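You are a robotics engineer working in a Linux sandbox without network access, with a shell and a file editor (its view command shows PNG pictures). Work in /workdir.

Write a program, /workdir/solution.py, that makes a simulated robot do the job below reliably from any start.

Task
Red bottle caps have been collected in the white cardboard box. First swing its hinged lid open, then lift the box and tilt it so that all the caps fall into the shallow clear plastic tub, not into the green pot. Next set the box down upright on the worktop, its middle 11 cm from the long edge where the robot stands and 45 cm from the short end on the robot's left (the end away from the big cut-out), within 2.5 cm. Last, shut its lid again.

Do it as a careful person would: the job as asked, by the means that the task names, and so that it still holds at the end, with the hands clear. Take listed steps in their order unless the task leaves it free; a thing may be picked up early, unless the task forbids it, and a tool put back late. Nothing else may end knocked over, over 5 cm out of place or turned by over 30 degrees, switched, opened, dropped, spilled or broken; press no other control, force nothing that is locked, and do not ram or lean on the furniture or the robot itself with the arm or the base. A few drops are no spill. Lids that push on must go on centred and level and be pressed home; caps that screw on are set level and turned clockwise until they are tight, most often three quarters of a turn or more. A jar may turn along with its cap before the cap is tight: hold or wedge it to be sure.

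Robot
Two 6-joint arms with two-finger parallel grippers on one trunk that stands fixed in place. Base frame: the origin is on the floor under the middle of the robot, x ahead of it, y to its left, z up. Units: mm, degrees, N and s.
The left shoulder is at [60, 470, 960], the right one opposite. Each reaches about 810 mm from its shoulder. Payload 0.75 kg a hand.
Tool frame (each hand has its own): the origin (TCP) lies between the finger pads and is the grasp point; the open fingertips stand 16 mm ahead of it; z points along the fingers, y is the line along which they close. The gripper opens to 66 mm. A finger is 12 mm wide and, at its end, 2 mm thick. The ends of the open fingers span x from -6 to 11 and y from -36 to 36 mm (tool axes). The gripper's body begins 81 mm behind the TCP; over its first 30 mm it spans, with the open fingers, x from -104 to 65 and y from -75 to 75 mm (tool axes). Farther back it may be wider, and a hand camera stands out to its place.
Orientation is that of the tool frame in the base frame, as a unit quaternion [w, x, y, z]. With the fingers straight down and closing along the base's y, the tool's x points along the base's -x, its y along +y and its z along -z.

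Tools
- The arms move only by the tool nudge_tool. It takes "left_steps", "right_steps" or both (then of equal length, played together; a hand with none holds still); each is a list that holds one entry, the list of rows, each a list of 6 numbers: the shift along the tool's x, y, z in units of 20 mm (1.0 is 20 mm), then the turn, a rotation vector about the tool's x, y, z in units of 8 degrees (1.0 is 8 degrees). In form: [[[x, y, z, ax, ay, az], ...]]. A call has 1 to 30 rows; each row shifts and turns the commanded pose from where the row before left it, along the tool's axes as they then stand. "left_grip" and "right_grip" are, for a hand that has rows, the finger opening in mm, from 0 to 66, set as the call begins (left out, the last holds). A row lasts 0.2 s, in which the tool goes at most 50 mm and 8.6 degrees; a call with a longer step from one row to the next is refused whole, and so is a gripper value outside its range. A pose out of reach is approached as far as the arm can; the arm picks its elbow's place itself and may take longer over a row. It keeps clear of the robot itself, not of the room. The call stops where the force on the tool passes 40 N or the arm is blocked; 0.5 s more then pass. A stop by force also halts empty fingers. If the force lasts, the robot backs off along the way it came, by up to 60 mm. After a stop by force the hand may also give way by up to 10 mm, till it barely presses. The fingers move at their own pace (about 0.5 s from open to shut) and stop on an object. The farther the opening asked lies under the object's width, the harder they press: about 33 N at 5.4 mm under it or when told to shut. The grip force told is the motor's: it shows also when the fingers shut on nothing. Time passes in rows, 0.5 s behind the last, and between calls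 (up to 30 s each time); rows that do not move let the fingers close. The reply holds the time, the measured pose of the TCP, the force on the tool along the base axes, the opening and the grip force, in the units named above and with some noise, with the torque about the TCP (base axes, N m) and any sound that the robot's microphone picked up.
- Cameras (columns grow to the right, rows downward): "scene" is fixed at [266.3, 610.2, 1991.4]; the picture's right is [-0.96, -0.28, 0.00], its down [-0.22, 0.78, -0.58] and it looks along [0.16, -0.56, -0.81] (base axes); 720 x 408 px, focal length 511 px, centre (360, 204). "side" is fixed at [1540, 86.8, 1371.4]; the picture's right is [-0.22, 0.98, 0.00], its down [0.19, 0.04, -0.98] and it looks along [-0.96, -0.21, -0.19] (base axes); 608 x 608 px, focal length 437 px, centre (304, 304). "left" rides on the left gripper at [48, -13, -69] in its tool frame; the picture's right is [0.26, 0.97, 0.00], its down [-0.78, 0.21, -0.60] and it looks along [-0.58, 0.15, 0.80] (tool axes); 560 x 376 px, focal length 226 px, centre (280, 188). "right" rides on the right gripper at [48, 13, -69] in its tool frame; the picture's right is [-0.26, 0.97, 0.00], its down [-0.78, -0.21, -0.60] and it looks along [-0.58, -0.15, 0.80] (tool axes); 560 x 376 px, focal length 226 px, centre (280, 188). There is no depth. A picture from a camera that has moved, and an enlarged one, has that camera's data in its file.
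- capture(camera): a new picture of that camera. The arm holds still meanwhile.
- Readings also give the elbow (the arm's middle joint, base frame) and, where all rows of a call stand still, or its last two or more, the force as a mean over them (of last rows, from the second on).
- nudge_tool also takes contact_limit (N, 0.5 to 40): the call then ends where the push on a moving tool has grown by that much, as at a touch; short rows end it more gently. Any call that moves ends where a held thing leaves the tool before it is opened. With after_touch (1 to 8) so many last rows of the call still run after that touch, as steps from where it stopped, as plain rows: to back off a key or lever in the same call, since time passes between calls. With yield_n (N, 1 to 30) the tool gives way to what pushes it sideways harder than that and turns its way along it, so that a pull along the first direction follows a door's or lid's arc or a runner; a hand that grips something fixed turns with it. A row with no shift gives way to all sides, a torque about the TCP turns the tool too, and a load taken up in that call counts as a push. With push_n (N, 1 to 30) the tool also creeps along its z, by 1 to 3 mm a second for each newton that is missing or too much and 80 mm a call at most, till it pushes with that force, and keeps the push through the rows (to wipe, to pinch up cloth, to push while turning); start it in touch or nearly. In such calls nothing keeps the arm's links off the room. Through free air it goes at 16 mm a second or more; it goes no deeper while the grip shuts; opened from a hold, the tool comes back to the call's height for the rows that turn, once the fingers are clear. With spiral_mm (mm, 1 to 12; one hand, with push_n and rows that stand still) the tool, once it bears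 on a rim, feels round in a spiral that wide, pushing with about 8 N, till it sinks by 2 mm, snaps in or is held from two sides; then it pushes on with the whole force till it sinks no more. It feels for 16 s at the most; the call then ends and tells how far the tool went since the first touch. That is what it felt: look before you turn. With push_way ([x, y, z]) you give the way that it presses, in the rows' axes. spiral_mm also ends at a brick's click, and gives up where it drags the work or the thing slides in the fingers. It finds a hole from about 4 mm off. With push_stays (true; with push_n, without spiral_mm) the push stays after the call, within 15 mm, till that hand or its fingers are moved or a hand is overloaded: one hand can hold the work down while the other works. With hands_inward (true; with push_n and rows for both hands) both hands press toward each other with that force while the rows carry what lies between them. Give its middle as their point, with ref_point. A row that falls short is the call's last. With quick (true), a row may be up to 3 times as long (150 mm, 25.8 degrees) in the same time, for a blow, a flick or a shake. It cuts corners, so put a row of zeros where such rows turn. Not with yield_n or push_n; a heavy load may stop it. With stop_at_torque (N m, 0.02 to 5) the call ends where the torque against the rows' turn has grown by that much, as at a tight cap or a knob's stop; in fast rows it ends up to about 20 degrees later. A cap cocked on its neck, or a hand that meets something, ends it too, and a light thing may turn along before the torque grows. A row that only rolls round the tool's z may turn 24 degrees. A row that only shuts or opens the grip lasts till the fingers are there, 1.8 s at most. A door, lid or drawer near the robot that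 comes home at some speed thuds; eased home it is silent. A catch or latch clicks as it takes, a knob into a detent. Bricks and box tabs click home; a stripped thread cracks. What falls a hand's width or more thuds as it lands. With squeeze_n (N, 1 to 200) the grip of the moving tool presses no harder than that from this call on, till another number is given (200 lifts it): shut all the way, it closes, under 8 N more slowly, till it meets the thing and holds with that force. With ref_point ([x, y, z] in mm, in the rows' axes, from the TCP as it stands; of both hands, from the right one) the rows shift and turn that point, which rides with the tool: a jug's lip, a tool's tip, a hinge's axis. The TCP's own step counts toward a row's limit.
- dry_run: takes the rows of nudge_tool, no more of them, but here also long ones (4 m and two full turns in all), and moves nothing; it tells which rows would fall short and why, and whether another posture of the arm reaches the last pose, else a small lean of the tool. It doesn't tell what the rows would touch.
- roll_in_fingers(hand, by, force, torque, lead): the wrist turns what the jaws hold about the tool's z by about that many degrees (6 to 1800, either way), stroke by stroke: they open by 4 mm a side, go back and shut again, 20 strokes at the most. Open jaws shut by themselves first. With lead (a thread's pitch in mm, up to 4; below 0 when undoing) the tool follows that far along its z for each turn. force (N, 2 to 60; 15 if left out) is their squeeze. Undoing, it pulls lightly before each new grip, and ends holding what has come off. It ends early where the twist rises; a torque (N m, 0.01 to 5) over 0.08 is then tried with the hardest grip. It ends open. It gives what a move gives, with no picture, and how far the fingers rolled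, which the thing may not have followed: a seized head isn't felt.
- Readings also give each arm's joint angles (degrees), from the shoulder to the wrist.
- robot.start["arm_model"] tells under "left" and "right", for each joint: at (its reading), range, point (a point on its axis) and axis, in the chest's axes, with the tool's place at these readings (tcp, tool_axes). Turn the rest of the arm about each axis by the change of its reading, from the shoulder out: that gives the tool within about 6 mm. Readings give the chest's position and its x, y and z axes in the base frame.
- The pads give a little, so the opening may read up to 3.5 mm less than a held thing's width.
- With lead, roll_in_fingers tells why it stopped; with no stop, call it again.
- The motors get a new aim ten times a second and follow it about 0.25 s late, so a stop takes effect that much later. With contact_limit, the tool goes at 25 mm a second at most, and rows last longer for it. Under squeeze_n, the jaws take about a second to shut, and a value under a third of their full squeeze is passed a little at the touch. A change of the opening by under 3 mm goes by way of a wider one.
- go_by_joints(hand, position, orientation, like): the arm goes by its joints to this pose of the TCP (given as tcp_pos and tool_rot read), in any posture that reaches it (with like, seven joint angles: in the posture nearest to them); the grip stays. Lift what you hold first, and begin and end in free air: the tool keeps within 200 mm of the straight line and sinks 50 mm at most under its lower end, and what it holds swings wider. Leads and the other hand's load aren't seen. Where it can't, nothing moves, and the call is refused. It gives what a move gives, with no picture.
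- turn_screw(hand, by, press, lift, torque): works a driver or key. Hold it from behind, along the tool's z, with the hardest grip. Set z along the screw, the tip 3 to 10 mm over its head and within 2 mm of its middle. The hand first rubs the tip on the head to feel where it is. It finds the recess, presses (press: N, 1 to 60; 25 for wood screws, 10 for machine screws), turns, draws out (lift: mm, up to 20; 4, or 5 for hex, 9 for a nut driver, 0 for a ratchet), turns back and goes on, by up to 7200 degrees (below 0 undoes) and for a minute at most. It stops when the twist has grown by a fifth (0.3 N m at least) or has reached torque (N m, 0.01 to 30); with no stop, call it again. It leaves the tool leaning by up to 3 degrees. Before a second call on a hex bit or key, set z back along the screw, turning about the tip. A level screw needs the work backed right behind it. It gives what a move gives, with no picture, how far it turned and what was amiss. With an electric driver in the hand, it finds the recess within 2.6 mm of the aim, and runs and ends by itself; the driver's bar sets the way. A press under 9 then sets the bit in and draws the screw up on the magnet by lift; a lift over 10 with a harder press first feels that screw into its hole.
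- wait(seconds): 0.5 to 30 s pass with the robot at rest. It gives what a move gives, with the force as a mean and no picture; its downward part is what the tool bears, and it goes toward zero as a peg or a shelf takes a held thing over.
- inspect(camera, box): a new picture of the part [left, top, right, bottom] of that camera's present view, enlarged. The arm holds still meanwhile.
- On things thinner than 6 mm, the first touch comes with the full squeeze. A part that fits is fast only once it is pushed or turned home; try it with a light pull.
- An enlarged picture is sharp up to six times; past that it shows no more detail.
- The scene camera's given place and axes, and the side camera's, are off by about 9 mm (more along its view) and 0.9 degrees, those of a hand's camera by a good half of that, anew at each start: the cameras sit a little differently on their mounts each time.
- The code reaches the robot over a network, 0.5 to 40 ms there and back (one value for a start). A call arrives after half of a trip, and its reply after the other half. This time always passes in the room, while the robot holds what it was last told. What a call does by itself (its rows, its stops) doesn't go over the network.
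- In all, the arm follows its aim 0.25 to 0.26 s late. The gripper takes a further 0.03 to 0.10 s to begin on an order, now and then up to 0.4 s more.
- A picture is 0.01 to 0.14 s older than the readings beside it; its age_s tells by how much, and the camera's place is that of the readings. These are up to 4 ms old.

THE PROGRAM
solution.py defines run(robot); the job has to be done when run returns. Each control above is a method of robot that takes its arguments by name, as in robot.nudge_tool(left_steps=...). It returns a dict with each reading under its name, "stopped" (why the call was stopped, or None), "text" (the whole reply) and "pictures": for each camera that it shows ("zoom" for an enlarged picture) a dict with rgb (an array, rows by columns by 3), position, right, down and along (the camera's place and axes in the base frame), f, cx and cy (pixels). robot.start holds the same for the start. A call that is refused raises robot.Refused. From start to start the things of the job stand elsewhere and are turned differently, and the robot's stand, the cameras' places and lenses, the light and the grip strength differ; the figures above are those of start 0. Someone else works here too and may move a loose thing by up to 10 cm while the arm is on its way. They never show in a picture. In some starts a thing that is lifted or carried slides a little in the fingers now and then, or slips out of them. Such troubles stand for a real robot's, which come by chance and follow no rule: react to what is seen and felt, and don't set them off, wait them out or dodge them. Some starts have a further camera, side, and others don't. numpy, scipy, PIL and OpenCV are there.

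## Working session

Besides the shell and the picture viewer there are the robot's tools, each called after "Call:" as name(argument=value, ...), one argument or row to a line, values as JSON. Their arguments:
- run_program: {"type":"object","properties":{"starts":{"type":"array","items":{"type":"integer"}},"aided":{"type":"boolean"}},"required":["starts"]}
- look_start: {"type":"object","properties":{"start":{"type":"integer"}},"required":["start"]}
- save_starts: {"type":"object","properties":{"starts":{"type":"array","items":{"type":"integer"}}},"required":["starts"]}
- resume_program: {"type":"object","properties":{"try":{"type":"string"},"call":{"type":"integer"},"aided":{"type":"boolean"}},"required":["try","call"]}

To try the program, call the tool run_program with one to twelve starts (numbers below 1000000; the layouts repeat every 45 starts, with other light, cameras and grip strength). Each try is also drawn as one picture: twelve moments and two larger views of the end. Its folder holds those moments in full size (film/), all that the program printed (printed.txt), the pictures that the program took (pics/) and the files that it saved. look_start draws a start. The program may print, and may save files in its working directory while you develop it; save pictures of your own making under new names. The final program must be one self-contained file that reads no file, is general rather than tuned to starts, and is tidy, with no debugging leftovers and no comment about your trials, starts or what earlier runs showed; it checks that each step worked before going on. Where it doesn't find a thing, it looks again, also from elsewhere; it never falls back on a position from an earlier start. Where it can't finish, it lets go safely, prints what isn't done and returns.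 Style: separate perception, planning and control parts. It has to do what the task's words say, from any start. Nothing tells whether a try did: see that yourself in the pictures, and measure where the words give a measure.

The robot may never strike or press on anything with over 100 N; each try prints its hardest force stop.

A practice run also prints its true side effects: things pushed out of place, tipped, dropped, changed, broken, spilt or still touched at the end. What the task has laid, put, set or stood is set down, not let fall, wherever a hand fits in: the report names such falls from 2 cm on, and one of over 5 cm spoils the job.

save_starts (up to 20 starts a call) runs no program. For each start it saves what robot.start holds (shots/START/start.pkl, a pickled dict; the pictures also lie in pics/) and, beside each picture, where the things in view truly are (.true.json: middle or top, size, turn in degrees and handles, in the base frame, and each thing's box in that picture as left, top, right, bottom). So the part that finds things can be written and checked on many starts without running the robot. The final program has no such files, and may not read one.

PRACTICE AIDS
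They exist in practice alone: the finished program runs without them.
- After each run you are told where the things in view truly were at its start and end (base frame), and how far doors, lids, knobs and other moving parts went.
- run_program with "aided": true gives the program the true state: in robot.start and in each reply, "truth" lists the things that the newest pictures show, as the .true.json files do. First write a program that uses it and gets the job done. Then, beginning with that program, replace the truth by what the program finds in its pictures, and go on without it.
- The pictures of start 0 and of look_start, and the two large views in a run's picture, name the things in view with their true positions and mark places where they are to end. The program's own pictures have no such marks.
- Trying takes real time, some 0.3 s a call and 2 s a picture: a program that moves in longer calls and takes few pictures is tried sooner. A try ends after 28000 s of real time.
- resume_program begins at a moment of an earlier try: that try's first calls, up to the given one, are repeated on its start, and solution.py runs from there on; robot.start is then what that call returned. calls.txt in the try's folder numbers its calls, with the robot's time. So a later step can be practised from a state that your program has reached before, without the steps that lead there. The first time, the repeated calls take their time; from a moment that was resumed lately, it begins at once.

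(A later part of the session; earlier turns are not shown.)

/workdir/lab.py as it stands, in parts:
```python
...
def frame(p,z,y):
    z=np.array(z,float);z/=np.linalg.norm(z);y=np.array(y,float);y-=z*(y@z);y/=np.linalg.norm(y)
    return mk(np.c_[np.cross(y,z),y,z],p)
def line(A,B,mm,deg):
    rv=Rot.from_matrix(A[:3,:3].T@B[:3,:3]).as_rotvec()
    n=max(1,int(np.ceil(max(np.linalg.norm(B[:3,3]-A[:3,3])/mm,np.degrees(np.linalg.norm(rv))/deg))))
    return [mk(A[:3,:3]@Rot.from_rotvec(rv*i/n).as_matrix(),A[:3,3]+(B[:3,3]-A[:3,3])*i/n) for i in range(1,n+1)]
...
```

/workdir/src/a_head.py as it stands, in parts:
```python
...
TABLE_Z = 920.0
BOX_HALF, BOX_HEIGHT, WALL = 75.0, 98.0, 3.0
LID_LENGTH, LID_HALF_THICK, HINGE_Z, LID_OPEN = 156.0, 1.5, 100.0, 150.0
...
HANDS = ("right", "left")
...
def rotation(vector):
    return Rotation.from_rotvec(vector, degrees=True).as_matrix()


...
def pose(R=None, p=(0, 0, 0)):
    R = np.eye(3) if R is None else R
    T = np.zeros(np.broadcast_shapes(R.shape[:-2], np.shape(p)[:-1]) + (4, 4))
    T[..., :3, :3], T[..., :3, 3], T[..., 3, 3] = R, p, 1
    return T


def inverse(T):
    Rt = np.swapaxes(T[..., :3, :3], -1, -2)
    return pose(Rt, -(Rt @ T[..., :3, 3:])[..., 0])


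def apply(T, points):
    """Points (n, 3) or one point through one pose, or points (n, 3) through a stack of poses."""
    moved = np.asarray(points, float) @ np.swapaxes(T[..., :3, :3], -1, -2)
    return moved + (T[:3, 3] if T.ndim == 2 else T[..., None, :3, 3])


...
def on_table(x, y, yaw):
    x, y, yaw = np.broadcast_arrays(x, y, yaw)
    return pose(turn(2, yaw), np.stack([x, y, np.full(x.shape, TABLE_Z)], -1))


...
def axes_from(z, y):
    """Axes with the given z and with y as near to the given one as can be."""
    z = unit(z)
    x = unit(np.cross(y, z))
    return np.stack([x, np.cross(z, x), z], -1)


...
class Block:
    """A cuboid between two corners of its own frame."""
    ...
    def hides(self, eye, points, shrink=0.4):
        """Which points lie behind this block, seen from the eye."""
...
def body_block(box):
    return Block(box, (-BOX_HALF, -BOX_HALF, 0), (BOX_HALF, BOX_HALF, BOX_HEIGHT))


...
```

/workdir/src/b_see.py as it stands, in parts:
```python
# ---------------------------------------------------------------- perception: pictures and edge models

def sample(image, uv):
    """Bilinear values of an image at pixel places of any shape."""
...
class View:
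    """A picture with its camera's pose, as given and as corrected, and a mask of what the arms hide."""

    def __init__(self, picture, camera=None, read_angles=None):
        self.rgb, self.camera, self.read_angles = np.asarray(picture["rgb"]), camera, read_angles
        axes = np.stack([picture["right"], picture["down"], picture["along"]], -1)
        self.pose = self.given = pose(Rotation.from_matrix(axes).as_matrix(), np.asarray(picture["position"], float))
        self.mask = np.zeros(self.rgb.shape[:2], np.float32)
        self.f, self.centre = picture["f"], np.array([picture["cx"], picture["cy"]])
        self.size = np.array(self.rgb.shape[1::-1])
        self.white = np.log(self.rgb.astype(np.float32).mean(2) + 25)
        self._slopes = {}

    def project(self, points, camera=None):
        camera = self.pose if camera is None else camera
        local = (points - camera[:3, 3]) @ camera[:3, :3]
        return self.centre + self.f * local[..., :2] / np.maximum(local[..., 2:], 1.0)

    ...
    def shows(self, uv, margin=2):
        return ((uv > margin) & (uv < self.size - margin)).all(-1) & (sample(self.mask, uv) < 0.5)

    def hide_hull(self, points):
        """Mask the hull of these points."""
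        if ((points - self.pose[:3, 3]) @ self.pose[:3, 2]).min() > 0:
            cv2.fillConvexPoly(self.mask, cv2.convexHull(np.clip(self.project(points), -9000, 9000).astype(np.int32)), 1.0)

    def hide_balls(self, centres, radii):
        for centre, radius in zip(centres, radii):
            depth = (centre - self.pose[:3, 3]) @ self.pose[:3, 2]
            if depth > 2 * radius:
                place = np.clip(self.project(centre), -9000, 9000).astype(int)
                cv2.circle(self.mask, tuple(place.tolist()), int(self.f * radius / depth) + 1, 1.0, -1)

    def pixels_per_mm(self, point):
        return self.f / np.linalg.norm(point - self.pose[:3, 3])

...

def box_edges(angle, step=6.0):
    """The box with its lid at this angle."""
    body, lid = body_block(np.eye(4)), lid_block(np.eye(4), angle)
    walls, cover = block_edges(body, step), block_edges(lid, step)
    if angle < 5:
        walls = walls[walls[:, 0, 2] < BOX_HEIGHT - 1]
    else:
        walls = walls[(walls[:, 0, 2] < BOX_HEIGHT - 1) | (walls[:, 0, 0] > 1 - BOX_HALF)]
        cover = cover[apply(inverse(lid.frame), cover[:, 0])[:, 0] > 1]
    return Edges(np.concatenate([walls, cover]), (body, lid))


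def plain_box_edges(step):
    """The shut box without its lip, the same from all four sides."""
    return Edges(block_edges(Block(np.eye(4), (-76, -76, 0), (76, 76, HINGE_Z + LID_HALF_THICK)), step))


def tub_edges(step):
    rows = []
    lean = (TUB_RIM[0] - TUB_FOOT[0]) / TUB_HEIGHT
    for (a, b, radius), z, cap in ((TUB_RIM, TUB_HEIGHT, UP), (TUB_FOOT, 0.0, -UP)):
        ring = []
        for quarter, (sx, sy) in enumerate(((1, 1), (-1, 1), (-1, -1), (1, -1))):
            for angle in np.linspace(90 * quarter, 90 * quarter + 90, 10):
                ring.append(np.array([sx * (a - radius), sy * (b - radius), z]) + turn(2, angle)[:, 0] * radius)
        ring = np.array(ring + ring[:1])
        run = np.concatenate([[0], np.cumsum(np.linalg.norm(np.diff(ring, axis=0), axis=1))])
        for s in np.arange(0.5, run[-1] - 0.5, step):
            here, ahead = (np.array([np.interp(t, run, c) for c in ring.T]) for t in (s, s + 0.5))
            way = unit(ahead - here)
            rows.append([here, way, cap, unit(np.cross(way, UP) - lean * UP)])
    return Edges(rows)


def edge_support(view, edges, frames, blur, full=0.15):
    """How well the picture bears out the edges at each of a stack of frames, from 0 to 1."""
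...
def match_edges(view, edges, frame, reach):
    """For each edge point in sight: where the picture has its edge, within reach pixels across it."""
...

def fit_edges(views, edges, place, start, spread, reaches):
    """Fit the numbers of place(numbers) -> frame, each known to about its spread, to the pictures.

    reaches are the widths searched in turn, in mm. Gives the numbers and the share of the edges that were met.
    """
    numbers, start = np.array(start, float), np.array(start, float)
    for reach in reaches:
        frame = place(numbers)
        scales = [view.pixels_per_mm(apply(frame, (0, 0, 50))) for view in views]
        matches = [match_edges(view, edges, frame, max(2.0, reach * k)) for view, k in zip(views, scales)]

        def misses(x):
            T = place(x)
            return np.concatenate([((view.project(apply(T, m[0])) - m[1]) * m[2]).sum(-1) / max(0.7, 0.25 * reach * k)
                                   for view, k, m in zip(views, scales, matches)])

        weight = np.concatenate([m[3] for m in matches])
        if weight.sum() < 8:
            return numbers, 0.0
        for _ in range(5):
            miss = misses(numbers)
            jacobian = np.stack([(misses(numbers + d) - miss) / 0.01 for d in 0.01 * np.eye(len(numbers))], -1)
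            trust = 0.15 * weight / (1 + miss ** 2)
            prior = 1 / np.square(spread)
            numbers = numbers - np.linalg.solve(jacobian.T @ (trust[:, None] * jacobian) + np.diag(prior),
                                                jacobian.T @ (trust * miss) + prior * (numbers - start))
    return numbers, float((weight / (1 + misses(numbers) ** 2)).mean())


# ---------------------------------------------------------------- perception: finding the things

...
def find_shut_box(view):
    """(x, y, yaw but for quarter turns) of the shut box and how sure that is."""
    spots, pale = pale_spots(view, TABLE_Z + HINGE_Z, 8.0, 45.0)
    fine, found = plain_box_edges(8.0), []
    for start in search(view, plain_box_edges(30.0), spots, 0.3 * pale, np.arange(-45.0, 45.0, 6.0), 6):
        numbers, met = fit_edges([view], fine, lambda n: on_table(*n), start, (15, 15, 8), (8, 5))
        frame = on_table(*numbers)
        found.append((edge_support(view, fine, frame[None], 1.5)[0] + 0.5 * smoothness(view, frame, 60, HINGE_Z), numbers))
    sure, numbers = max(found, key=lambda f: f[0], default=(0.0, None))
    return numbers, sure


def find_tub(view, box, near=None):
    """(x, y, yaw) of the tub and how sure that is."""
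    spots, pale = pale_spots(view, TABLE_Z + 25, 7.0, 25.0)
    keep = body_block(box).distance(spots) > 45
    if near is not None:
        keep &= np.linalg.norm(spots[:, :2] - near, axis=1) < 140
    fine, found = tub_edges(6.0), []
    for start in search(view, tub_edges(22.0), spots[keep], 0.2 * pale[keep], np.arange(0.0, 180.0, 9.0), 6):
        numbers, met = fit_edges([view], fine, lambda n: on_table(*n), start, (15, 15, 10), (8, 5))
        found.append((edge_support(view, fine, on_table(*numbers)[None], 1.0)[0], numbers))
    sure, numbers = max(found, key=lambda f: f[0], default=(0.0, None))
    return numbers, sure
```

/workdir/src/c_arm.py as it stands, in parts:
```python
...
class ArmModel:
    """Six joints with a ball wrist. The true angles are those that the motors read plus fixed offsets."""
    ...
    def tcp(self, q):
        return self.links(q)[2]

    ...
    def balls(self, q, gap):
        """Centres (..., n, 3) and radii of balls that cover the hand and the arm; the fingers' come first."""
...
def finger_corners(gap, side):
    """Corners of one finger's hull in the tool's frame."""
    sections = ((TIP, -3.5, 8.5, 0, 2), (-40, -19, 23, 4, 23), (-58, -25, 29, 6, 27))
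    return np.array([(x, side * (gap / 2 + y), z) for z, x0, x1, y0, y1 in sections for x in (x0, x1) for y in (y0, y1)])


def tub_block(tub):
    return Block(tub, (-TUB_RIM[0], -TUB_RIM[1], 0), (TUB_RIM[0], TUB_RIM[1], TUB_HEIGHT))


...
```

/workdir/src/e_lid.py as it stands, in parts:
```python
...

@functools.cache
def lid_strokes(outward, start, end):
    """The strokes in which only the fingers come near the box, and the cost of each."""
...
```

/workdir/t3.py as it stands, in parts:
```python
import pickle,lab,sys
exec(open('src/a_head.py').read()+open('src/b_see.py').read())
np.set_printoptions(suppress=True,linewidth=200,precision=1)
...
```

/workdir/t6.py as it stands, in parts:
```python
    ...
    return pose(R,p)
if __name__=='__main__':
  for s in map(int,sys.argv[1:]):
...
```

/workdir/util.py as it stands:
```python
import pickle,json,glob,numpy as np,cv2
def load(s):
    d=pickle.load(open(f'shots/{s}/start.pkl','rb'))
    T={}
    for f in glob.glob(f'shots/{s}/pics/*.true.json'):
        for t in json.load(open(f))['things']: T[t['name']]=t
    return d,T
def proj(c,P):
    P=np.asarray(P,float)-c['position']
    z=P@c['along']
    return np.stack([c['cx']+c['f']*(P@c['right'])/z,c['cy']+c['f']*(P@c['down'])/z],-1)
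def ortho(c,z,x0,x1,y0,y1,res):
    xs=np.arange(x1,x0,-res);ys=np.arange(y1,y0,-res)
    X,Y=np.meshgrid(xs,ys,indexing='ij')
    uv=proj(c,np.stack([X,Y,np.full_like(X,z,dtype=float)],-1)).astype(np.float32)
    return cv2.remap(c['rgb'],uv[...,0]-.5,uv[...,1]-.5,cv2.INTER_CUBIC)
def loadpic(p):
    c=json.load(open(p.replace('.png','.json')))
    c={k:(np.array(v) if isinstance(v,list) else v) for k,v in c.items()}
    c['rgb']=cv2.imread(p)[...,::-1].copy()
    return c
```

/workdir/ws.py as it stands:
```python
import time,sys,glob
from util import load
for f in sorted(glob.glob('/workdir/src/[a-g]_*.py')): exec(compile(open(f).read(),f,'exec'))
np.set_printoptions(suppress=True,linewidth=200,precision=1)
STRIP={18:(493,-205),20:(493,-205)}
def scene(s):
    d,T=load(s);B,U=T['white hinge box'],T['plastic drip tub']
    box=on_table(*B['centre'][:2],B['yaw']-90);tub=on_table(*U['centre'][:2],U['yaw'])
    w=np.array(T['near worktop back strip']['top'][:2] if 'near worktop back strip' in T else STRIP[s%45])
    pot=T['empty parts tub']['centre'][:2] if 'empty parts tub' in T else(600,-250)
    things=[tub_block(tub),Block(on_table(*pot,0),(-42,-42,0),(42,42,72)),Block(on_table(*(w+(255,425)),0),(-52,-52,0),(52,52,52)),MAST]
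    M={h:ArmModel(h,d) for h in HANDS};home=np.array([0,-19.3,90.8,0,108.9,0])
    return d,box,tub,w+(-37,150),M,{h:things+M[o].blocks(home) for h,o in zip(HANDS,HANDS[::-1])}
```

Call:
run_program(
  starts=[0,5,10,16,18,28,32,42,89,73],
  aided=true,
)

```text
start 0: the program ran to its end; ended at 74 s after 40 calls; force stops 0; side effects: none; picture: runs/016_start0/film.png
truly, at the start (base frame, mm): white hinge box lid middle [550.0, -2.0, 1020.0], turned to -0.0 degrees (shut 0.0, open 150.0); white hinge box middle [550.0, -5.0, 969.0], turned -179.0 degrees; plastic drip tub middle [543.0, 251.0, 945.0], turned 8.0 degrees; near worktop back strip top [543.0, -155.0, 920.0], turned 90.0 degrees; empty parts tub middle [650.0, -318.0, 955.0], turned 90.0 degrees
truly, at the end (base frame, mm): white hinge box lid middle [550.0, -2.0, 1020.0], turned to -0.0 degrees (shut 0.0, open 150.0); white hinge box middle [550.0, -5.0, 969.0], turned -179.0 degrees; plastic drip tub middle [543.0, 251.0, 945.0], turned 8.0 degrees; near worktop back strip top [543.0, -155.0, 920.0], turned 90.0 degrees; empty parts tub middle [650.0, -318.0, 955.0], turned 90.0 degrees
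truly, parts that move: white hinge box lid turns from 0 (shut) to 150 (open) degrees: -0 at the start, -0 to -0 on the way, -0 at the end

start 5: the program ran to its end; ended at 66 s after 40 calls; force stops 0; side effects: none; picture: runs/016_start5/film.png
truly, at the start (base frame, mm): white hinge box lid middle [566.0, -200.0, 1020.0], turned to -0.0 degrees (shut 0.0, open 150.0); white hinge box middle [569.0, -200.0, 969.0], turned -90.0 degrees; plastic drip tub middle [384.0, 4.0, 945.0], turned 122.0 degrees; near worktop back strip top [393.0, -405.0, 920.0], turned 90.0 degrees; empty parts tub middle [649.0, -520.0, 955.0], turned 90.0 degrees
truly, at the end (base frame, mm): white hinge box lid middle [566.0, -200.0, 1020.0], turned to -0.0 degrees (shut 0.0, open 150.0); white hinge box middle [569.0, -200.0, 969.0], turned -90.0 degrees; plastic drip tub middle [384.0, 4.0, 945.0], turned 122.0 degrees; near worktop back strip top [393.0, -405.0, 920.0], turned 90.0 degrees; empty parts tub middle [649.0, -520.0, 955.0], turned 90.0 degrees
truly, parts that move: white hinge box lid turns from 0 (shut) to 150 (open) degrees: -0 at the start, -0 to -0 on the way, -0 at the end; pull-out oak board slides from 0 (shut) to 300 (open) mm: 0 at the start, 0 to 0 on the way, 0 at the end

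start 10: the program ran to its end; ended at 73 s after 39 calls; force stops 0; side effects: none; picture: runs/016_start10/film.png
truly, at the start (base frame, mm): white hinge box lid middle [574.0, -142.0, 1020.0], turned to -0.0 degrees (shut 0.0, open 150.0); white hinge box middle [574.0, -145.0, 969.0], turned 180.0 degrees; plastic drip tub middle [462.0, 46.0, 945.0], turned 62.0 degrees; near worktop back strip top [443.0, -355.0, 920.0], turned 90.0 degrees; empty parts tub middle [697.0, -470.0, 955.0], turned 90.0 degrees
truly, at the end (base frame, mm): white hinge box lid middle [574.0, -142.0, 1020.0], turned to -0.0 degrees (shut 0.0, open 150.0); white hinge box middle [574.0, -145.0, 969.0], turned 180.0 degrees; plastic drip tub middle [462.0, 46.0, 945.0], turned 62.0 degrees; near worktop back strip top [443.0, -355.0, 920.0], turned 90.0 degrees
truly, parts that move: white hinge box lid turns from 0 (shut) to 150 (open) degrees: -0 at the start, -0 to -0 on the way, -0 at the end; pull-out oak board slides from 0 (shut) to 300 (open) mm: 0 at the start, 0 to 0 on the way, 0 at the end

start 16: the program ran to its end; ended at 70 s after 40 calls; force stops 0; side effects: none; picture: runs/016_start16/film.png
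truly, at the start (base frame, mm): white hinge box lid middle [417.0, 44.0, 1020.0], turned to -0.0 degrees (shut 0.0, open 150.0); white hinge box middle [420.0, 44.0, 969.0], turned -90.0 degrees; plastic drip tub middle [433.0, 345.0, 945.0], turned -21.0 degrees; near worktop back strip top [393.0, -105.0, 920.0], turned 90.0 degrees; empty parts tub middle [500.0, -276.0, 955.0], turned 90.0 degrees; masking tape roll middle [647.0, 317.0, 957.0], turned 175.0 degrees; masking tape roll middle [650.0, 320.0, 934.0], turned 121.0 degrees
truly, at the end (base frame, mm): white hinge box lid middle [417.0, 44.0, 1020.0], turned to -0.0 degrees (shut 0.0, open 150.0); white hinge box middle [420.0, 44.0, 969.0], turned -90.0 degrees; plastic drip tub middle [433.0, 345.0, 945.0], turned -21.0 degrees; near worktop back strip top [393.0, -105.0, 920.0], turned 90.0 degrees; empty parts tub middle [500.0, -276.0, 955.0], turned 90.0 degrees; masking tape roll middle [647.0, 317.0, 957.0], turned 175.0 degrees; masking tape roll middle [650.0, 320.0, 934.0], turned 121.0 degrees
truly, parts that move: white hinge box lid turns from 0 (shut) to 150 (open) degrees: -0 at the start, -0 to -0 on the way, -0 at the end

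start 18: the program ran to its end; ended at 76 s after 41 calls; force stops 0; side effects: none; picture: runs/016_start18/film.png
truly, at the start (base frame, mm): white hinge box lid middle [467.0, -158.0, 1020.0], turned to -0.0 degrees (shut 0.0, open 150.0); white hinge box middle [464.0, -158.0, 969.0], turned 89.0 degrees; plastic drip tub middle [438.0, 234.0, 945.0], turned 67.0 degrees; empty parts tub middle [600.0, -380.0, 955.0], turned 90.0 degrees
truly, at the end (base frame, mm): white hinge box lid middle [467.0, -158.0, 1020.0], turned to -0.0 degrees (shut 0.0, open 150.0); white hinge box middle [464.0, -158.0, 969.0], turned 89.0 degrees; plastic drip tub middle [438.0, 234.0, 945.0], turned 67.0 degrees; empty parts tub middle [600.0, -380.0, 955.0], turned 90.0 degrees
truly, parts that move: white hinge box lid turns from 0 (shut) to 150 (open) degrees: -0 at the start, -0 to -0 on the way, -0 at the end

start 28: the program ran to its end; ended at 76 s after 40 calls; force stops 0; side effects: none; picture: runs/016_start28/film.png
truly, at the start (base frame, mm): white hinge box lid middle [518.0, -111.0, 1020.0], turned to -0.0 degrees (shut 0.0, open 150.0); white hinge box middle [518.0, -114.0, 969.0], turned 180.0 degrees; plastic drip tub middle [577.0, 185.0, 945.0], turned 177.0 degrees; near worktop back strip top [593.0, -305.0, 920.0], turned 90.0 degrees; empty parts tub middle [662.0, -420.0, 955.0], turned 90.0 degrees
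truly, at the end (base frame, mm): white hinge box lid middle [518.0, -111.0, 1020.0], turned to -0.0 degrees (shut 0.0, open 150.0); white hinge box middle [518.0, -114.0, 969.0], turned 180.0 degrees; plastic drip tub middle [577.0, 185.0, 945.0], turned 177.0 degrees; near worktop back strip top [593.0, -305.0, 920.0], turned 90.0 degrees; empty parts tub middle [662.0, -420.0, 955.0], turned 90.0 degrees
truly, parts that move: white hinge box lid turns from 0 (shut) to 150 (open) degrees: -0 at the start, -0 to -0 on the way, -0 at the end

start 32: the program ran to its end; ended at 75 s after 40 calls; force stops 0; side effects: none; picture: runs/016_start32/film.png
truly, at the start (base frame, mm): white hinge box lid middle [363.0, 72.0, 1020.0], turned to -0.0 degrees (shut 0.0, open 150.0); white hinge box middle [360.0, 72.0, 969.0], turned 90.0 degrees; plastic drip tub middle [459.0, 285.0, 945.0], turned -20.0 degrees; near worktop back strip top [393.0, -155.0, 920.0], turned 90.0 degrees; empty parts tub middle [470.0, -270.0, 955.0], turned 90.0 degrees; masking tape roll middle [647.0, 267.0, 957.0], turned 175.0 degrees
truly, at the end (base frame, mm): white hinge box lid middle [363.0, 72.0, 1020.0], turned to -0.0 degrees (shut 0.0, open 150.0); white hinge box middle [360.0, 72.0, 969.0], turned 90.0 degrees; plastic drip tub middle [459.0, 285.0, 945.0], turned -20.0 degrees; near worktop back strip top [393.0, -155.0, 920.0], turned 90.0 degrees; empty parts tub middle [470.0, -270.0, 955.0], turned 90.0 degrees
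truly, parts that move: white hinge box lid turns from 0 (shut) to 150 (open) degrees: -0 at the start, -0 to -0 on the way, -0 at the end; pull-out oak board slides from 0 (shut) to 300 (open) mm: 0 at the start, 0 to 0 on the way, 0 at the end

start 42: the program ran to its end; ended at 71 s after 40 calls; force stops 0; side effects: none; picture: runs/016_start42/film.png
truly, at the start (base frame, mm): white hinge box lid middle [506.0, -39.0, 1020.0], turned to -0.0 degrees (shut 0.0, open 150.0); white hinge box middle [503.0, -39.0, 969.0], turned 90.0 degrees; plastic drip tub middle [469.0, 280.0, 945.0], turned -97.0 degrees; near worktop back strip top [443.0, -255.0, 920.0], turned 90.0 degrees; empty parts tub middle [585.0, -370.0, 955.0], turned 90.0 degrees
truly, at the end (base frame, mm): white hinge box lid middle [506.0, -39.0, 1020.0], turned to -0.0 degrees (shut 0.0, open 150.0); white hinge box middle [503.0, -39.0, 969.0], turned 90.0 degrees; plastic drip tub middle [469.0, 280.0, 945.0], turned -97.0 degrees; near worktop back strip top [443.0, -255.0, 920.0], turned 90.0 degrees; empty parts tub middle [585.0, -370.0, 955.0], turned 90.0 degrees
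truly, parts that move: white hinge box lid turns from 0 (shut) to 150 (open) degrees: -0 at the start, -0 to -0 on the way, -0 at the end; pull-out oak board slides from 0 (shut) to 300 (open) mm: 0 at the start, 0 to 0 on the way, 0 at the end

start 89: the program ran to its end; ended at 69 s after 41 calls; force stops 0; side effects: none; picture: runs/016_start89/film.png
truly, at the start (base frame, mm): white hinge box lid middle [517.0, -200.0, 1020.0], turned to -0.0 degrees (shut 0.0, open 150.0); white hinge box middle [520.0, -200.0, 969.0], turned -90.0 degrees; plastic drip tub middle [371.0, -16.0, 945.0], turned 30.0 degrees; near worktop back strip top [393.0, -405.0, 920.0], turned 90.0 degrees; empty parts tub middle [600.0, -520.0, 955.0], turned 90.0 degrees
truly, at the end (base frame, mm): white hinge box lid middle [517.0, -200.0, 1020.0], turned to -0.0 degrees (shut 0.0, open 150.0); white hinge box middle [520.0, -200.0, 969.0], turned -90.0 degrees; plastic drip tub middle [371.0, -16.0, 945.0], turned 30.0 degrees; near worktop back strip top [393.0, -405.0, 920.0], turned 90.0 degrees; empty parts tub middle [600.0, -520.0, 955.0], turned 90.0 degrees
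truly, parts that move: white hinge box lid turns from 0 (shut) to 150 (open) degrees: -0 at the start, -0 to -0 on the way, -0 at the end; pull-out oak board slides from 0 (shut) to 300 (open) mm: 0 at the start, 0 to 0 on the way, 0 at the end

start 73: the program ran to its end; ended at 72 s after 41 calls; force stops 0; side effects: none; picture: runs/016_start73/film.png
truly, at the start (base frame, mm): white hinge box lid middle [518.0, -111.0, 1020.0], turned to -0.0 degrees (shut 0.0, open 150.0); white hinge box middle [518.0, -114.0, 969.0], turned 180.0 degrees; plastic drip tub middle [577.0, 185.0, 945.0], turned 177.0 degrees; near worktop back strip top [593.0, -305.0, 920.0], turned 90.0 degrees; empty parts tub middle [662.0, -420.0, 955.0], turned 90.0 degrees
truly, at the end (base frame, mm): white hinge box lid middle [518.0, -111.0, 1020.0], turned to -0.0 degrees (shut 0.0, open 150.0); white hinge box middle [518.0, -114.0, 969.0], turned 180.0 degrees; plastic drip tub middle [577.0, 185.0, 945.0], turned 177.0 degrees; near worktop back strip top [593.0, -305.0, 920.0], turned 90.0 degrees; empty parts tub middle [662.0, -420.0, 955.0], turned 90.0 degrees
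truly, parts that move: white hinge box lid turns from 0 (shut) to 150 (open) degrees: -0 at the start, -0 to -0 on the way, -0 at the end
```

```bash
cd /workdir
python3 - <<'EOF'
s=open('src/b_see.py').read()
a=s.index("def fit_edges");b=s.index("# ---------------------------------------------------------------- perception: finding the things")
s=s[:a]+'''def fit_edges(sights, expected, spread, reaches, start=None):
    """Fit numbers, each expected within about its spread, to sights (view, edges, place), place(numbers) being a frame.

    reaches are the widths searched in turn, in mm. Gives the numbers and, for each sight, the share of edges met.
    """
    numbers, prior = np.array(expected if start is None else start, float), 1 / np.square(spread)
    for reach in reaches:
        matches = []
        for view, edges, place in sights:
            pixels = reach * view.pixels_per_mm(apply(place(numbers), (0, 0, 50)))
            matches.append((view, place, max(0.7, 0.25 * pixels), *match_edges(view, edges, place(numbers), max(2.0, pixels))))

        def misses(x):
            return np.concatenate([((view.project(apply(place(x), points)) - found) * normal).sum(-1) / scale
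                                   for view, place, scale, points, found, normal, _ in matches])

        weight, miss = np.concatenate([m[-1] for m in matches]), misses(numbers)
        jacobian = np.stack([(misses(numbers + d) - miss) / 0.01 for d in 0.01 * np.eye(len(numbers))], -1)
        for _ in range(6):
            trust = 0.15 * weight / (1 + miss ** 2)
            numbers = numbers - np.linalg.solve(jacobian.T @ (trust[:, None] * jacobian) + np.diag(prior),
                                                jacobian.T @ (trust * miss) + prior * (numbers - expected))
            miss = misses(numbers)
    met = np.split(weight / (1 + miss ** 2), np.cumsum([len(m[-1]) for m in matches])[:-1])
    return numbers, np.array([share.sum() / (len(share) + 10) for share in met])


def standing(numbers):
    return on_table(*numbers[:3])


def displaced(numbers):
    return pose(rotation(numbers[3:6]), numbers[:3])


'''+s[b:]
s=s.replace("numbers, met = fit_edges([view], fine, lambda n: on_table(*n), start, (15, 15, 8), (8, 5))","numbers, _ = fit_edges([(view, fine, standing)], start, (15, 15, 8), (8, 5))")
s=s.replace("numbers, met = fit_edges([view], fine, lambda n: on_table(*n), start, (15, 15, 10), (8, 5))","numbers, _ = fit_edges([(view, fine, standing)], start, (15, 15, 10), (8, 5))")
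s=s.replace("(-76, -76, 0), (76, 76, HINGE_Z + LID_HALF_THICK)","(-BOX_HALF, -BOX_HALF, 0), (BOX_HALF, BOX_HALF, HINGE_Z + LID_HALF_THICK)")
open('src/b_see.py','w').write(s)
EOF
cat > src/c_rig.py <<'EOF'


# ---------------------------------------------------------------- perception: how cameras and joints are off

HAND_SPREAD = (5.0, 5.0, 5.0, 0.5, 0.5, 0.5, 2.5, 0.7, 0.7, 4.0, 4.0, 4.0)
FIXED_SPREAD = (10.0, 10.0, 18.0, 1.0, 1.0, 1.0)


def catch_box(view, box):
    """The frame in which a picture from a poorly known camera shows the shut box, and how well it fits."""
    sideways = np.arange(-15.0, 15.1, 1.5)
    sight = pose(axes_from(apply(box, (0, 0, 50)) - view.pose[:3, 3], view.pose[:3, 1]), view.pose[:3, 3])
    turns = np.array(list(itertools.product(sideways, sideways, (-9, -4.5, 0, 4.5, 9))))
    frames = sight @ pose(rotation(turns)) @ inverse(sight) @ box
    score, fine, found = edge_support(view, plain_box_edges(20.0), frames, 3.0), plain_box_edges(6.0), []
    for _ in range(4):
        best = score.argmax()
        score[np.linalg.norm(turns[:, :2] - turns[best, :2], axis=1) < 2.5] = 0
        numbers, met = fit_edges([(view, fine, lambda n: frames[best] @ displaced(n))], np.zeros(6), (15, 15, 15, 5, 5, 5), (14, 9, 5, 3))
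        found.append((frames[best] @ displaced(numbers), met[0]))
    return max(found, key=lambda f: f[1])


class Rig:
    """The errors of each camera's mount, and for a hand's camera also those of its arm's joint readings."""

    def __init__(self, models, cameras):
        self.models = models
        self.spread = {name: np.array(HAND_SPREAD if name in HANDS else FIXED_SPREAD) for name in cameras}
        self.errors = {name: 0 * spread for name, spread in self.spread.items()}

    def camera_pose(self, view, errors):
        if view.camera not in HANDS:
            return view.given @ displaced(errors)
        true, read = self.models[view.camera].tcp([view.read_angles[view.camera] + errors[6:], view.read_angles[view.camera]])
        return true @ inverse(read) @ view.given @ displaced(errors)

    def correct(self, view):
        """Give a view its camera's true pose and mask the arms in it."""
        view.pose, view.mask = self.camera_pose(view, self.errors[view.camera]), 0 * view.mask
        for hand, model in self.models.items():
            q, gap = view.read_angles[hand] + model.offsets, view.gaps[hand]
            if hand == view.camera:
                for side in (-1, 1):
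                    corners = finger_corners(gap, side)[:, None] + 4 * np.concatenate([np.eye(3), -np.eye(3)])
                    view.hide_hull(apply(model.tcp(q), corners.reshape(-1, 3)))
            else:
                centres, radii = model.balls(q, gap)
                view.hide_balls(centres, radii + 10)
        return view

    def adjust(self, views, box, tub):
        """Learn the errors from views of the shut box and the tub; gives both (x, y, yaw) and the views that fit."""
        names, ends = list(self.errors), 6 + np.cumsum([len(e) for e in self.errors.values()])
        expected = np.concatenate([box, tub, *(0 * e for e in self.errors.values())])
        spread = np.concatenate([[60, 60, 8] * 2, *self.spread.values()])
        corners = np.array(list(itertools.product((-BOX_HALF, BOX_HALF), (-BOX_HALF, BOX_HALF), (0, BOX_HEIGHT))))

        def camera(view, x):
            end = ends[names.index(view.camera)]
            return self.camera_pose(view, x[end - len(self.errors[view.camera]):end])

        def placer(view, first):
            return lambda x: view.pose @ inverse(camera(view, x)) @ standing(x[first:])

        def adopt(x):
            self.errors = dict(zip(names, np.split(x[6:], ends[:-1] - 6)))
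            for hand, model in self.models.items():
                model.offsets = self.errors[hand][6:]
            for view in views:
                self.correct(view)

        caught = [(view, *catch_box(view, standing(box))) for view in views if view.shows(view.project(apply(standing(box), corners))).sum() > 3]
        caught = [(view, view.project(apply(frame, corners)), view.pixels_per_mm(frame[:3, 3])) for view, frame, met in caught if met > 0.2]

        def corner_misses(x):
            misses = [(view.project(apply(standing(x), corners), camera(view, x)) - uv).ravel() / (2 * k) for view, uv, k in caught]
            return np.concatenate([m / (1 + (m ** 2).mean() / 4) ** 0.35 for m in misses] + [(x - expected) / spread])

        x = least_squares(corner_misses, expected, x_scale=spread, max_nfev=25).x
        adopt(x)
        x[3:6] = locate_tub(views, x[3:6] + np.append(x[:2] - box[:2], 0), 40)[0]
        sights = [(view, plain_box_edges(6.0), placer(view, 0)) for view in views]
        sights += [(view, tub_edges(8.0), placer(view, 3)) for view in views]
        x, _ = fit_edges(sights, expected, spread, (6, 4), x)
        adopt(x)
        x[:3] = hinge_side(views, x[:3])[0]
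        expected[2] = x[2]
        sights[:len(views)] = [(view, box_edges(0.0), placer(view, 0)) for view in views]
        x, met = fit_edges(sights, expected, spread, (3, 2), x)
        adopt(x)
        return x[:3], x[3:6], met.reshape(2, -1)


def hinge_side(views, box):
    """The box's (x, y, yaw) with the quarter turn for which the lid's lip fits best, and its lead over the next."""
    fits = []
    for quarter in range(4):
        numbers, met = fit_edges([(view, box_edges(0.0), standing) for view in views], box + (0, 0, 90 * quarter), (1, 1, 0.5), (3,))
        fits.append((met.mean(), numbers))
    fits.sort(key=lambda f: -f[0])
    return fits[0][1], fits[0][0] / max(fits[1][0], 1e-6) - 1


def locate(views, edges, coarse, near, within, yaws):
    """(x, y, yaw) of a thing that stands within so far of a place, and the share of its edges met in each view."""
    steps = np.arange(-within, within + 1.0, 6.0)
    tries = near + np.array([t for t in itertools.product(steps, steps, yaws) if np.hypot(*t[:2]) <= within + 3])
    score = sum(edge_support(view, coarse, on_table(*tries.T), float(np.ceil(2 * view.pixels_per_mm(standing(near)[:3, 3])))) for view in views)
    found = []
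    for _ in range(3):
        best = tries[score.argmax()]
        score[np.linalg.norm(tries - best, axis=1) < 14] = -1
        found.append(fit_edges([(view, edges, standing) for view in views], best, (10, 10, 6), (8, 5, 3)))
    return max(found, key=lambda f: f[1].sum())


def locate_tub(views, near, within):
    return locate(views, tub_edges(6.0), tub_edges(22.0), near, within, (-8, 0, 8))
EOF
python3 - <<'EOF'
s=open('/workdir/src/b_see.py').read()
s=s.replace("def __init__(self, picture, camera=None, read_angles=None):\n        self.rgb, self.camera, self.read_angles = np.asarray(picture[\"rgb\"]), camera, read_angles","def __init__(self, picture, camera=None, read_angles=None, gaps=None):\n        self.rgb, self.camera, self.read_angles, self.gaps = np.asarray(picture[\"rgb\"]), camera, read_angles, gaps")
for f in("def box_edges","def plain_box_edges","def tub_edges"): s=s.replace(f,"@functools.cache\n"+f)
open('/workdir/src/b_see.py','w').write(s)
EOF
cat > t14.py <<'EOF'
from ws import *
import pickle
def survey(f):
    D=pickle.load(open(f,'rb'));M={h:ArmModel(h,D['start']) for h in HANDS};rig=Rig(M,list(D['start']['pictures']))
    V=[rig.correct(View(p,cam,A,{h:66 for h in HANDS})) for cam,kind,p,q,T,A in D['shots'] if kind!='end']
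    return D,M,rig,V
if __name__=='__main__':
  for f in sorted(glob.glob('runs/016_*/data.pkl')):
    D,M,rig,V=survey(f);t0=time.time();b,t,met=rig.adjust(V,D['box'],D['tub']);T=D['truth'];B,U=T['white hinge box'],T['plastic drip tub']
    eb=b-[*B['centre'][:2],B['yaw']-90];eb[2]=(eb[2]+180)%360-180;et=t-[*U['centre'][:2],U['yaw']];et[2]=(et[2]+90)%180-90
    print(f[9:-9],'box',eb,'tub',et,'lead %.3f'%hinge_side(V,b)[1],'t %.0f'%(time.time()-t0),rig.errors['right'][6:],rig.errors['left'][6:])
    print('   ',(met[0]*100).astype(int),(met[1]*100).astype(int))
    pickle.dump((rig.errors,b,t),open(f.replace('data','cal'),'wb'))
EOF
python3 t14.py
```

```text
start0 box [ 2.4 -5.  -0.6] tub [ 3.7 -4.  -1. ] lead 0.297 t 3 [ 0.8  0.2 -0.2 -3.8  0.2  2. ] [-0.2  0.2  0.1 -0.7 -2.1 -2.7]
    [60 46 10  0 60 54 60 57 57 69 63 58 52 69 63 58 42 43 45] [61 48  3  0 35 48 39  0 58 46 63  0 22 52 19 44 36 40 54]
start10 box [ 7.8  8.4 -0. ] tub [5.8 8.2 0.5] lead 0.336 t 3 [-0.4  0.1 -0.4  3.5 -3.  -0.2] [-0.5  0.4 -0.5  3.7  0.2  0.8]
    [65 59 45 49 56 50 55 55 64 59 55 54 57 65 61 60 35 38 24] [50 48 33 33 52 31 33 37 25 44 61 47 71 40 31 65 62 56 33]
start16 box [ 0.4 -1.8 -0. ] tub [ 0.8 -0.1  0.2] lead 0.429 t 3 [ 0.8  0.  -0.  -2.1 -0.4  0.1] [ 1.1  0.  -0.3 -2.5  1.2  2.4]
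    [60 53 43 40 62 65 63 58 57 67 56 56 51 78 55 80 39 32  0] [54 50 31 33 46 53 35 46  0  0 27 30 40 32  0 30 38 38 27]
start18 box [2.6 0.3 0.8] tub [2.2 3.4 0.2] lead 0.371 t 3 [ 0.9  0.3 -0.4 -2.7 -0.5  2.7] [-1.5  0.6 -1.2  4.9  1.4 -3.2]
    [50  0 58  0 58 56 68 55 82 54 55 48 46 50 66 54 28 30  0] [34 50  0 56 42  0  0 30 26  0  6 20  0  0  0  0 47 43 36]
start28 box [ 2.8 -4.1 -0.6] tub [ 4.3 -3.6  0.1] lead 0.368 t 3 [-2.7 -0.5  0.4  4.7  0.9 -2.9] [ 1.1 -0.  -0.3 -3.8 -0.8  0.8]
    [55 45 59 49 61 53 62 55 55 60 59 61 59 73 59 57 46 42 41] [67 52 34 36 43 33 26  0 16 28 40 14 46 44 27 30 46 46 30]
start32 box [ 1.5 -3.4 -0.3] tub [ 2.6 -3.4 -0.4] lead 0.433 t 3 [-1.3  0.1 -0.1  2.1  1.4 -3.3] [ 0.8 -0.  -0.1 -2.7 -0.4  0.3]
    [55 56 49 43 49 50 83 55 58 52 49 59 77 71 64 66 49 49 48] [51 49 41 42 37 43 30 54 40 45 27 29 52 11 53 64 54 59 34]
start42 box [ 2.1 -9.2 -0.9] tub [ 5.  -8.1 -0.4] lead 0.260 t 3 [-1.2 -0.2  0.3  0.1  2.3  0.1] [ 0.8  0.1 -0.5 -4.2 -1.  -0.2]
    [64 60 43 37 47 70 52 50 32 63 62 58 67 61 62 59  0 47 37] [51 42 47 45 36 50 48 20  1  0 31 32 31 30 20 31 37 40 58]
start5 box [0.4 2.4 0.3] tub [-2.2  1.8  0.2] lead 0.256 t 3 [ 1.1 -0.2  0.3 -2.5 -0.6 -6.4] [ 0.7  0.3 -0.2 -0.9  2.  -2. ]
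    [54 58 58 50 52 65 62 46 55 64 43 49 44 60 63 57 12 33 27] [64 54 15 55 43 48 56 53 41 25  6  3 62 48  0 50 62 49 41]
start73 box [ 3.1 -3.4 -0.4] tub [ 3.3 -2.9  0.3] lead 0.363 t 3 [-2.5 -0.5  0.4  4.7  0.7 -2.5] [ 1.2 -0.1 -0.1 -3.8 -0.8  0.2]
    [58  0 30 10 53 56 61 66 51 55 63 61 61 64 69 57 35 47 50] [ 0 41  0  3 51 50  0  0 15 25 49 23 57 54 42 26 47 65 34]
start89 box [ 3.  -2.5 -0. ] tub [ 2.9 -1.7 -0.3] lead 0.395 t 3 [ 0.1  0.1 -0.1 -1.5 -0.4  1.1] [ 0.8 -0.1  0.  -2.6 -0.6  0.7]
    [62 60 51 36 63 50 63 58 62 55 58 55 62 65 58 57 45 56 47] [42 38 54 57 48 32 76 38 20 56 58 63 31 56 64 34 69 44 46]
```

```bash
cd /workdir && cat >> src/c_rig.py <<'EOF'


# ---------------------------------------------------------------- perception: the worktop and what else is on it

def from_above(view, points, blocks):
    """The picture's colours at these points, and where it really shows them."""
    uv = view.project(points)
    seen = view.shows(uv, 3) & ((points - view.pose[:3, 3]) @ view.pose[:3, 2] > 50)
    for block in blocks:
        seen &= ~block.hides(view.pose[:3, 3], points, shrink=-6.0)
    return sample(view.rgb, uv).astype(np.float32), seen


def edge_profile(views, axis, places, stretch, blocks):
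    """For each place along a base axis: how clearly the views agree on a straight edge there, at the worktop's height."""
    points = np.full((len(places), len(stretch), 3), TABLE_Z)
    points[..., axis], points[..., 1 - axis] = places[:, None], stretch
    outward, evidence, looks = np.sign(places[-1] - places[0]), np.zeros(len(places)), np.zeros(len(places))
    for view in views:
        colour, seen = from_above(view, points, blocks)
        colour = np.log(colour + 20)
        tint = colour - colour.mean(-1, keepdims=True)
        soft = cv2.blur(cv2.GaussianBlur(colour + 2 * tint, (0, 0), 1.5), (25, 1))
        step = np.linalg.norm(np.roll(soft, 2, 0) - np.roll(soft, -2, 0), axis=-1)
        seen = cv2.erode(seen.astype(np.uint8), np.ones((11, 25), np.uint8))
        weight = np.where(outward * (places - view.pose[axis, 3]) > 0, 1.0, 0.5)
        evidence += weight * (np.tanh(step / 0.25) * seen).sum(1)
        looks += weight * seen.sum(1)
    profile = evidence / (looks + 0.5 * len(stretch))
    profile[:3] = profile[-3:] = profile[3]
    return profile


def find_edge(views, axis, start, end, stretch, blocks):
    """The first straight edge of the worktop on the way from start to end along a base axis, and how much it stands out."""
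    places = np.arange(start, end, 1.5 * np.sign(end - start))
    profile = edge_profile(views, axis, places, np.arange(*stretch, 2.0), blocks)
    rise = profile - cv2.morphologyEx(profile[:, None], cv2.MORPH_OPEN, np.ones((13, 1), np.uint8))[:, 0]
    first = np.flatnonzero(rise > 0.6 * rise.max())[0]
    peak = first + int(profile[first:first + 6].argmax())
    return places[peak], rise[peak]


def find_worktop(views, box, tub):
    """x of the worktop's near edge, y of its left end, and how clear the fainter of the two is."""
    blocks, (x, y) = [body_block(box), tub_block(tub)], tub[:2, 3]
    near, clear = find_edge(views, 0, min(x, box[0, 3]), 150.0, (min(y, box[1, 3]) - 250, y + 50), blocks)
    left, clear_too = find_edge(views, 1, max(y, box[1, 3]), 750.0, (near + 10, near + 420), blocks)
    return near, left, min(clear, clear_too)


def find_coloured_things(views, near, left, blocks):
    """Blocks round the strongly coloured things on the worktop, such as the pot."""
    xs, ys = np.arange(near + 10, 900.0, 6.0), np.arange(-750.0, left - 10, 6.0)
    points = np.stack([*np.meshgrid(xs, ys, indexing="ij"), np.full((len(xs), len(ys)), TABLE_Z + 30)], -1)
    votes, looks = np.zeros((2, len(xs), len(ys)))
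    for view in views:
        colour, seen = from_above(view, points, blocks)
        vivid = (np.ptp(colour, axis=-1) / (colour.max(-1) + 25) > 0.36).astype(np.uint8)
        votes += seen * cv2.morphologyEx(vivid, cv2.MORPH_CLOSE, np.ones((9, 9), np.uint8))
        looks += seen
    count, _, stats, _ = cv2.connectedComponentsWithStats(((votes > 0.7 * looks) & (looks > 0)).astype(np.uint8))
    return [Block(np.eye(4), (xs[i] - 5, ys[j] - 5, TABLE_Z), (xs[i + rows - 1] + 5, ys[j + columns - 1] + 5, TABLE_Z + 72))
            for j, i, columns, rows, area in stats[1:] if area > 40]
EOF
cat > t15.py <<'EOF'
from t14 import *
def calibrated(f):
    D,M,rig,V=survey(f);rig.errors,b,t=pickle.load(open(f.replace('data','cal'),'rb'))
    for h,m in M.items(): m.offsets=rig.errors[h][6:]
    V+=[View(D['start']['pictures'][c],c,D['shots'][0][5],{h:66 for h in HANDS}) for c in('scene','side')]
    for v in V: rig.correct(v)
    return D,M,rig,V,b,t
if __name__=='__main__':
  plots=[]
  for f in sorted(glob.glob('runs/016_*/data.pkl')):
    D,M,rig,V,b,t=calibrated(f);t0=time.time();T=D['truth'];box,tub=standing(b),standing(t)
    w=np.array(T['near worktop back strip']['top'][:2] if 'near worktop back strip' in T else STRIP[18])
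    near,left,c=find_worktop(V,box,tub);eb=b[:2]-T['white hinge box']['centre'][:2];et=t[:2]-T['plastic drip tub']['centre'][:2]
    th=find_coloured_things(V,near,left,[body_block(box),tub_block(tub)])
    print(f[9:-9],'near %.1f left %.1f clear %.2f'%(near-w[0]-eb[0],left-w[1]-et[1],c),'t %.1f'%(time.time()-t0),T.get('empty parts tub',{}).get('centre'),w+(255,425),[(*((x.low+x.high)[:2]/2).round().tolist(),*(x.high-x.low)[:2].tolist()) for x in th])
    im=np.zeros((90,900,3),np.uint8)
    for k,(ax,c0,sg,st) in enumerate(((0,near,-1,(b[1]-250,t[1]+50)),(1,left,1,(near+10,near+420)))):
        p=edge_profile(V,ax,c0+sg*np.arange(-100,120,1.5),np.arange(*st,2.),[body_block(box),tub_block(tub)])
        cv2.polylines(im,[np.c_[450*k+3*np.arange(len(p)),89-88*p].astype(np.int32)],0,(255,255,255));cv2.line(im,(450*k+200,80),(450*k+200,89),(0,255,0))
    plots.append(im)
  cv2.imwrite('v/a.png',np.hstack([np.vstack(plots[:5]),np.vstack(plots[5:])]))
EOF
python3 t15.py
```

```text
start0 near -129.3 left 601.0 clear 0.37 t 0.9 [650.0, -318.0, 955.0] [798. 270.] [(780.0, 261.0, 94.0, 112.0)]
start10 near -130.0 left 605.0 clear 0.32 t 0.9 [697.0, -470.0, 955.0] [698.  70.] [(691.0, 75.0, 94.0, 100.0), (715.0, -477.0, 94.0, 112.0)]
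start16 near -129.0 left 604.5 clear 0.50 t 0.7 [500.0, -276.0, 955.0] [648. 320.] [(628.0, 318.0, 118.0, 118.0)]
start18 near -127.5 left 605.5 clear 0.30 t 0.9 [600.0, -380.0, 955.0] [748 220] [(627.0, -381.0, 52.0, 76.0), (753.0, 243.0, 148.0, 76.0)]
start28 near -126.0 left 602.5 clear 0.37 t 0.9 [662.0, -420.0, 955.0] [848. 120.] [(828.0, 108.0, 82.0, 118.0)]
start32 near -130.5 left 603.5 clear 0.28 t 0.6 [470.0, -270.0, 955.0] [648. 270.] [(643.0, 246.0, 100.0, 106.0)]
start42 near -127.1 left 602.5 clear 0.41 t 0.8 [585.0, -370.0, 955.0] [698. 170.] [(673.0, 159.0, 64.0, 112.0)]
start5 near -127.1 left 607.0 clear 0.41 t 0.8 [649.0, -520.0, 955.0] [648.  20.] [(627.0, 24.0, 112.0, 118.0), (666.0, -519.0, 70.0, 112.0)]
start73 near -126.0 left 602.5 clear 0.41 t 0.8 [662.0, -420.0, 955.0] [848. 120.] [(840.0, 117.0, 118.0, 124.0)]
start89 near -130.1 left 603.5 clear 0.35 t 0.8 [600.0, -520.0, 955.0] [648.  20.] [(639.0, 18.0, 124.0, 118.0)]
```

View /workdir/v/a.png

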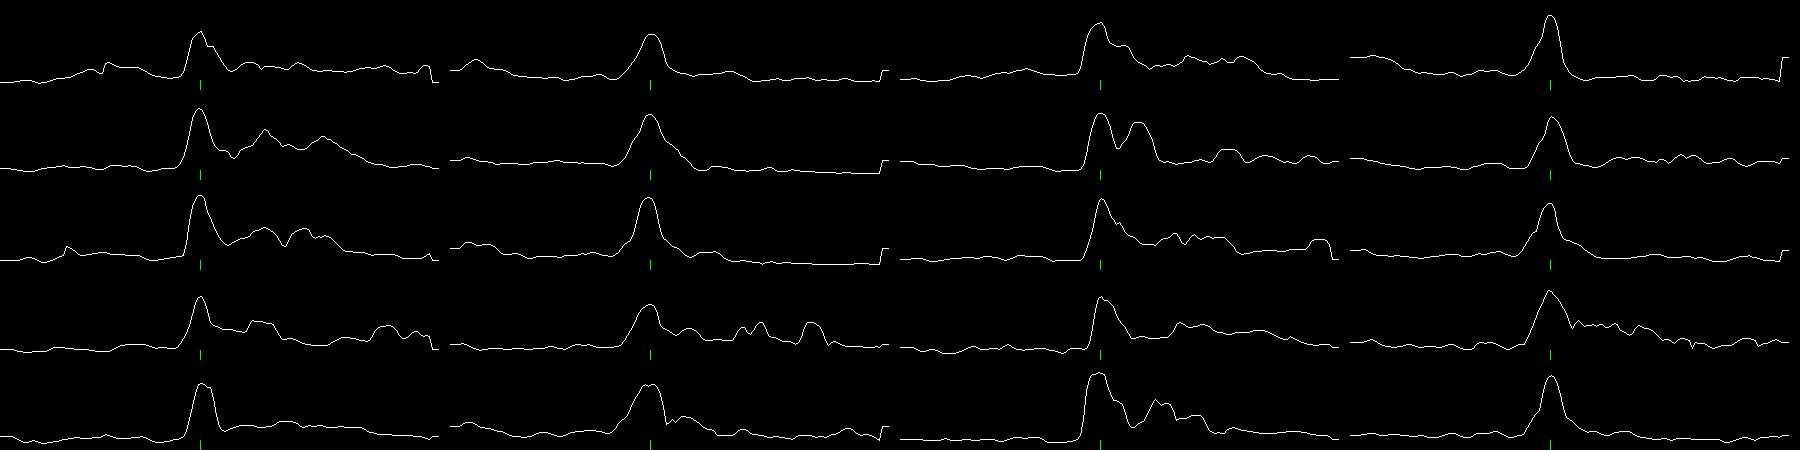

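```bash
cd /workdir && python3 -c "
import cv2
im=cv2.imread('start0/pics/000_scene.png');cv2.imwrite('v/a.png',cv2.resize(im,None,fx=1.7,fy=1.7,interpolation=cv2.INTER_CUBIC))"
```

```text
(no output)
```

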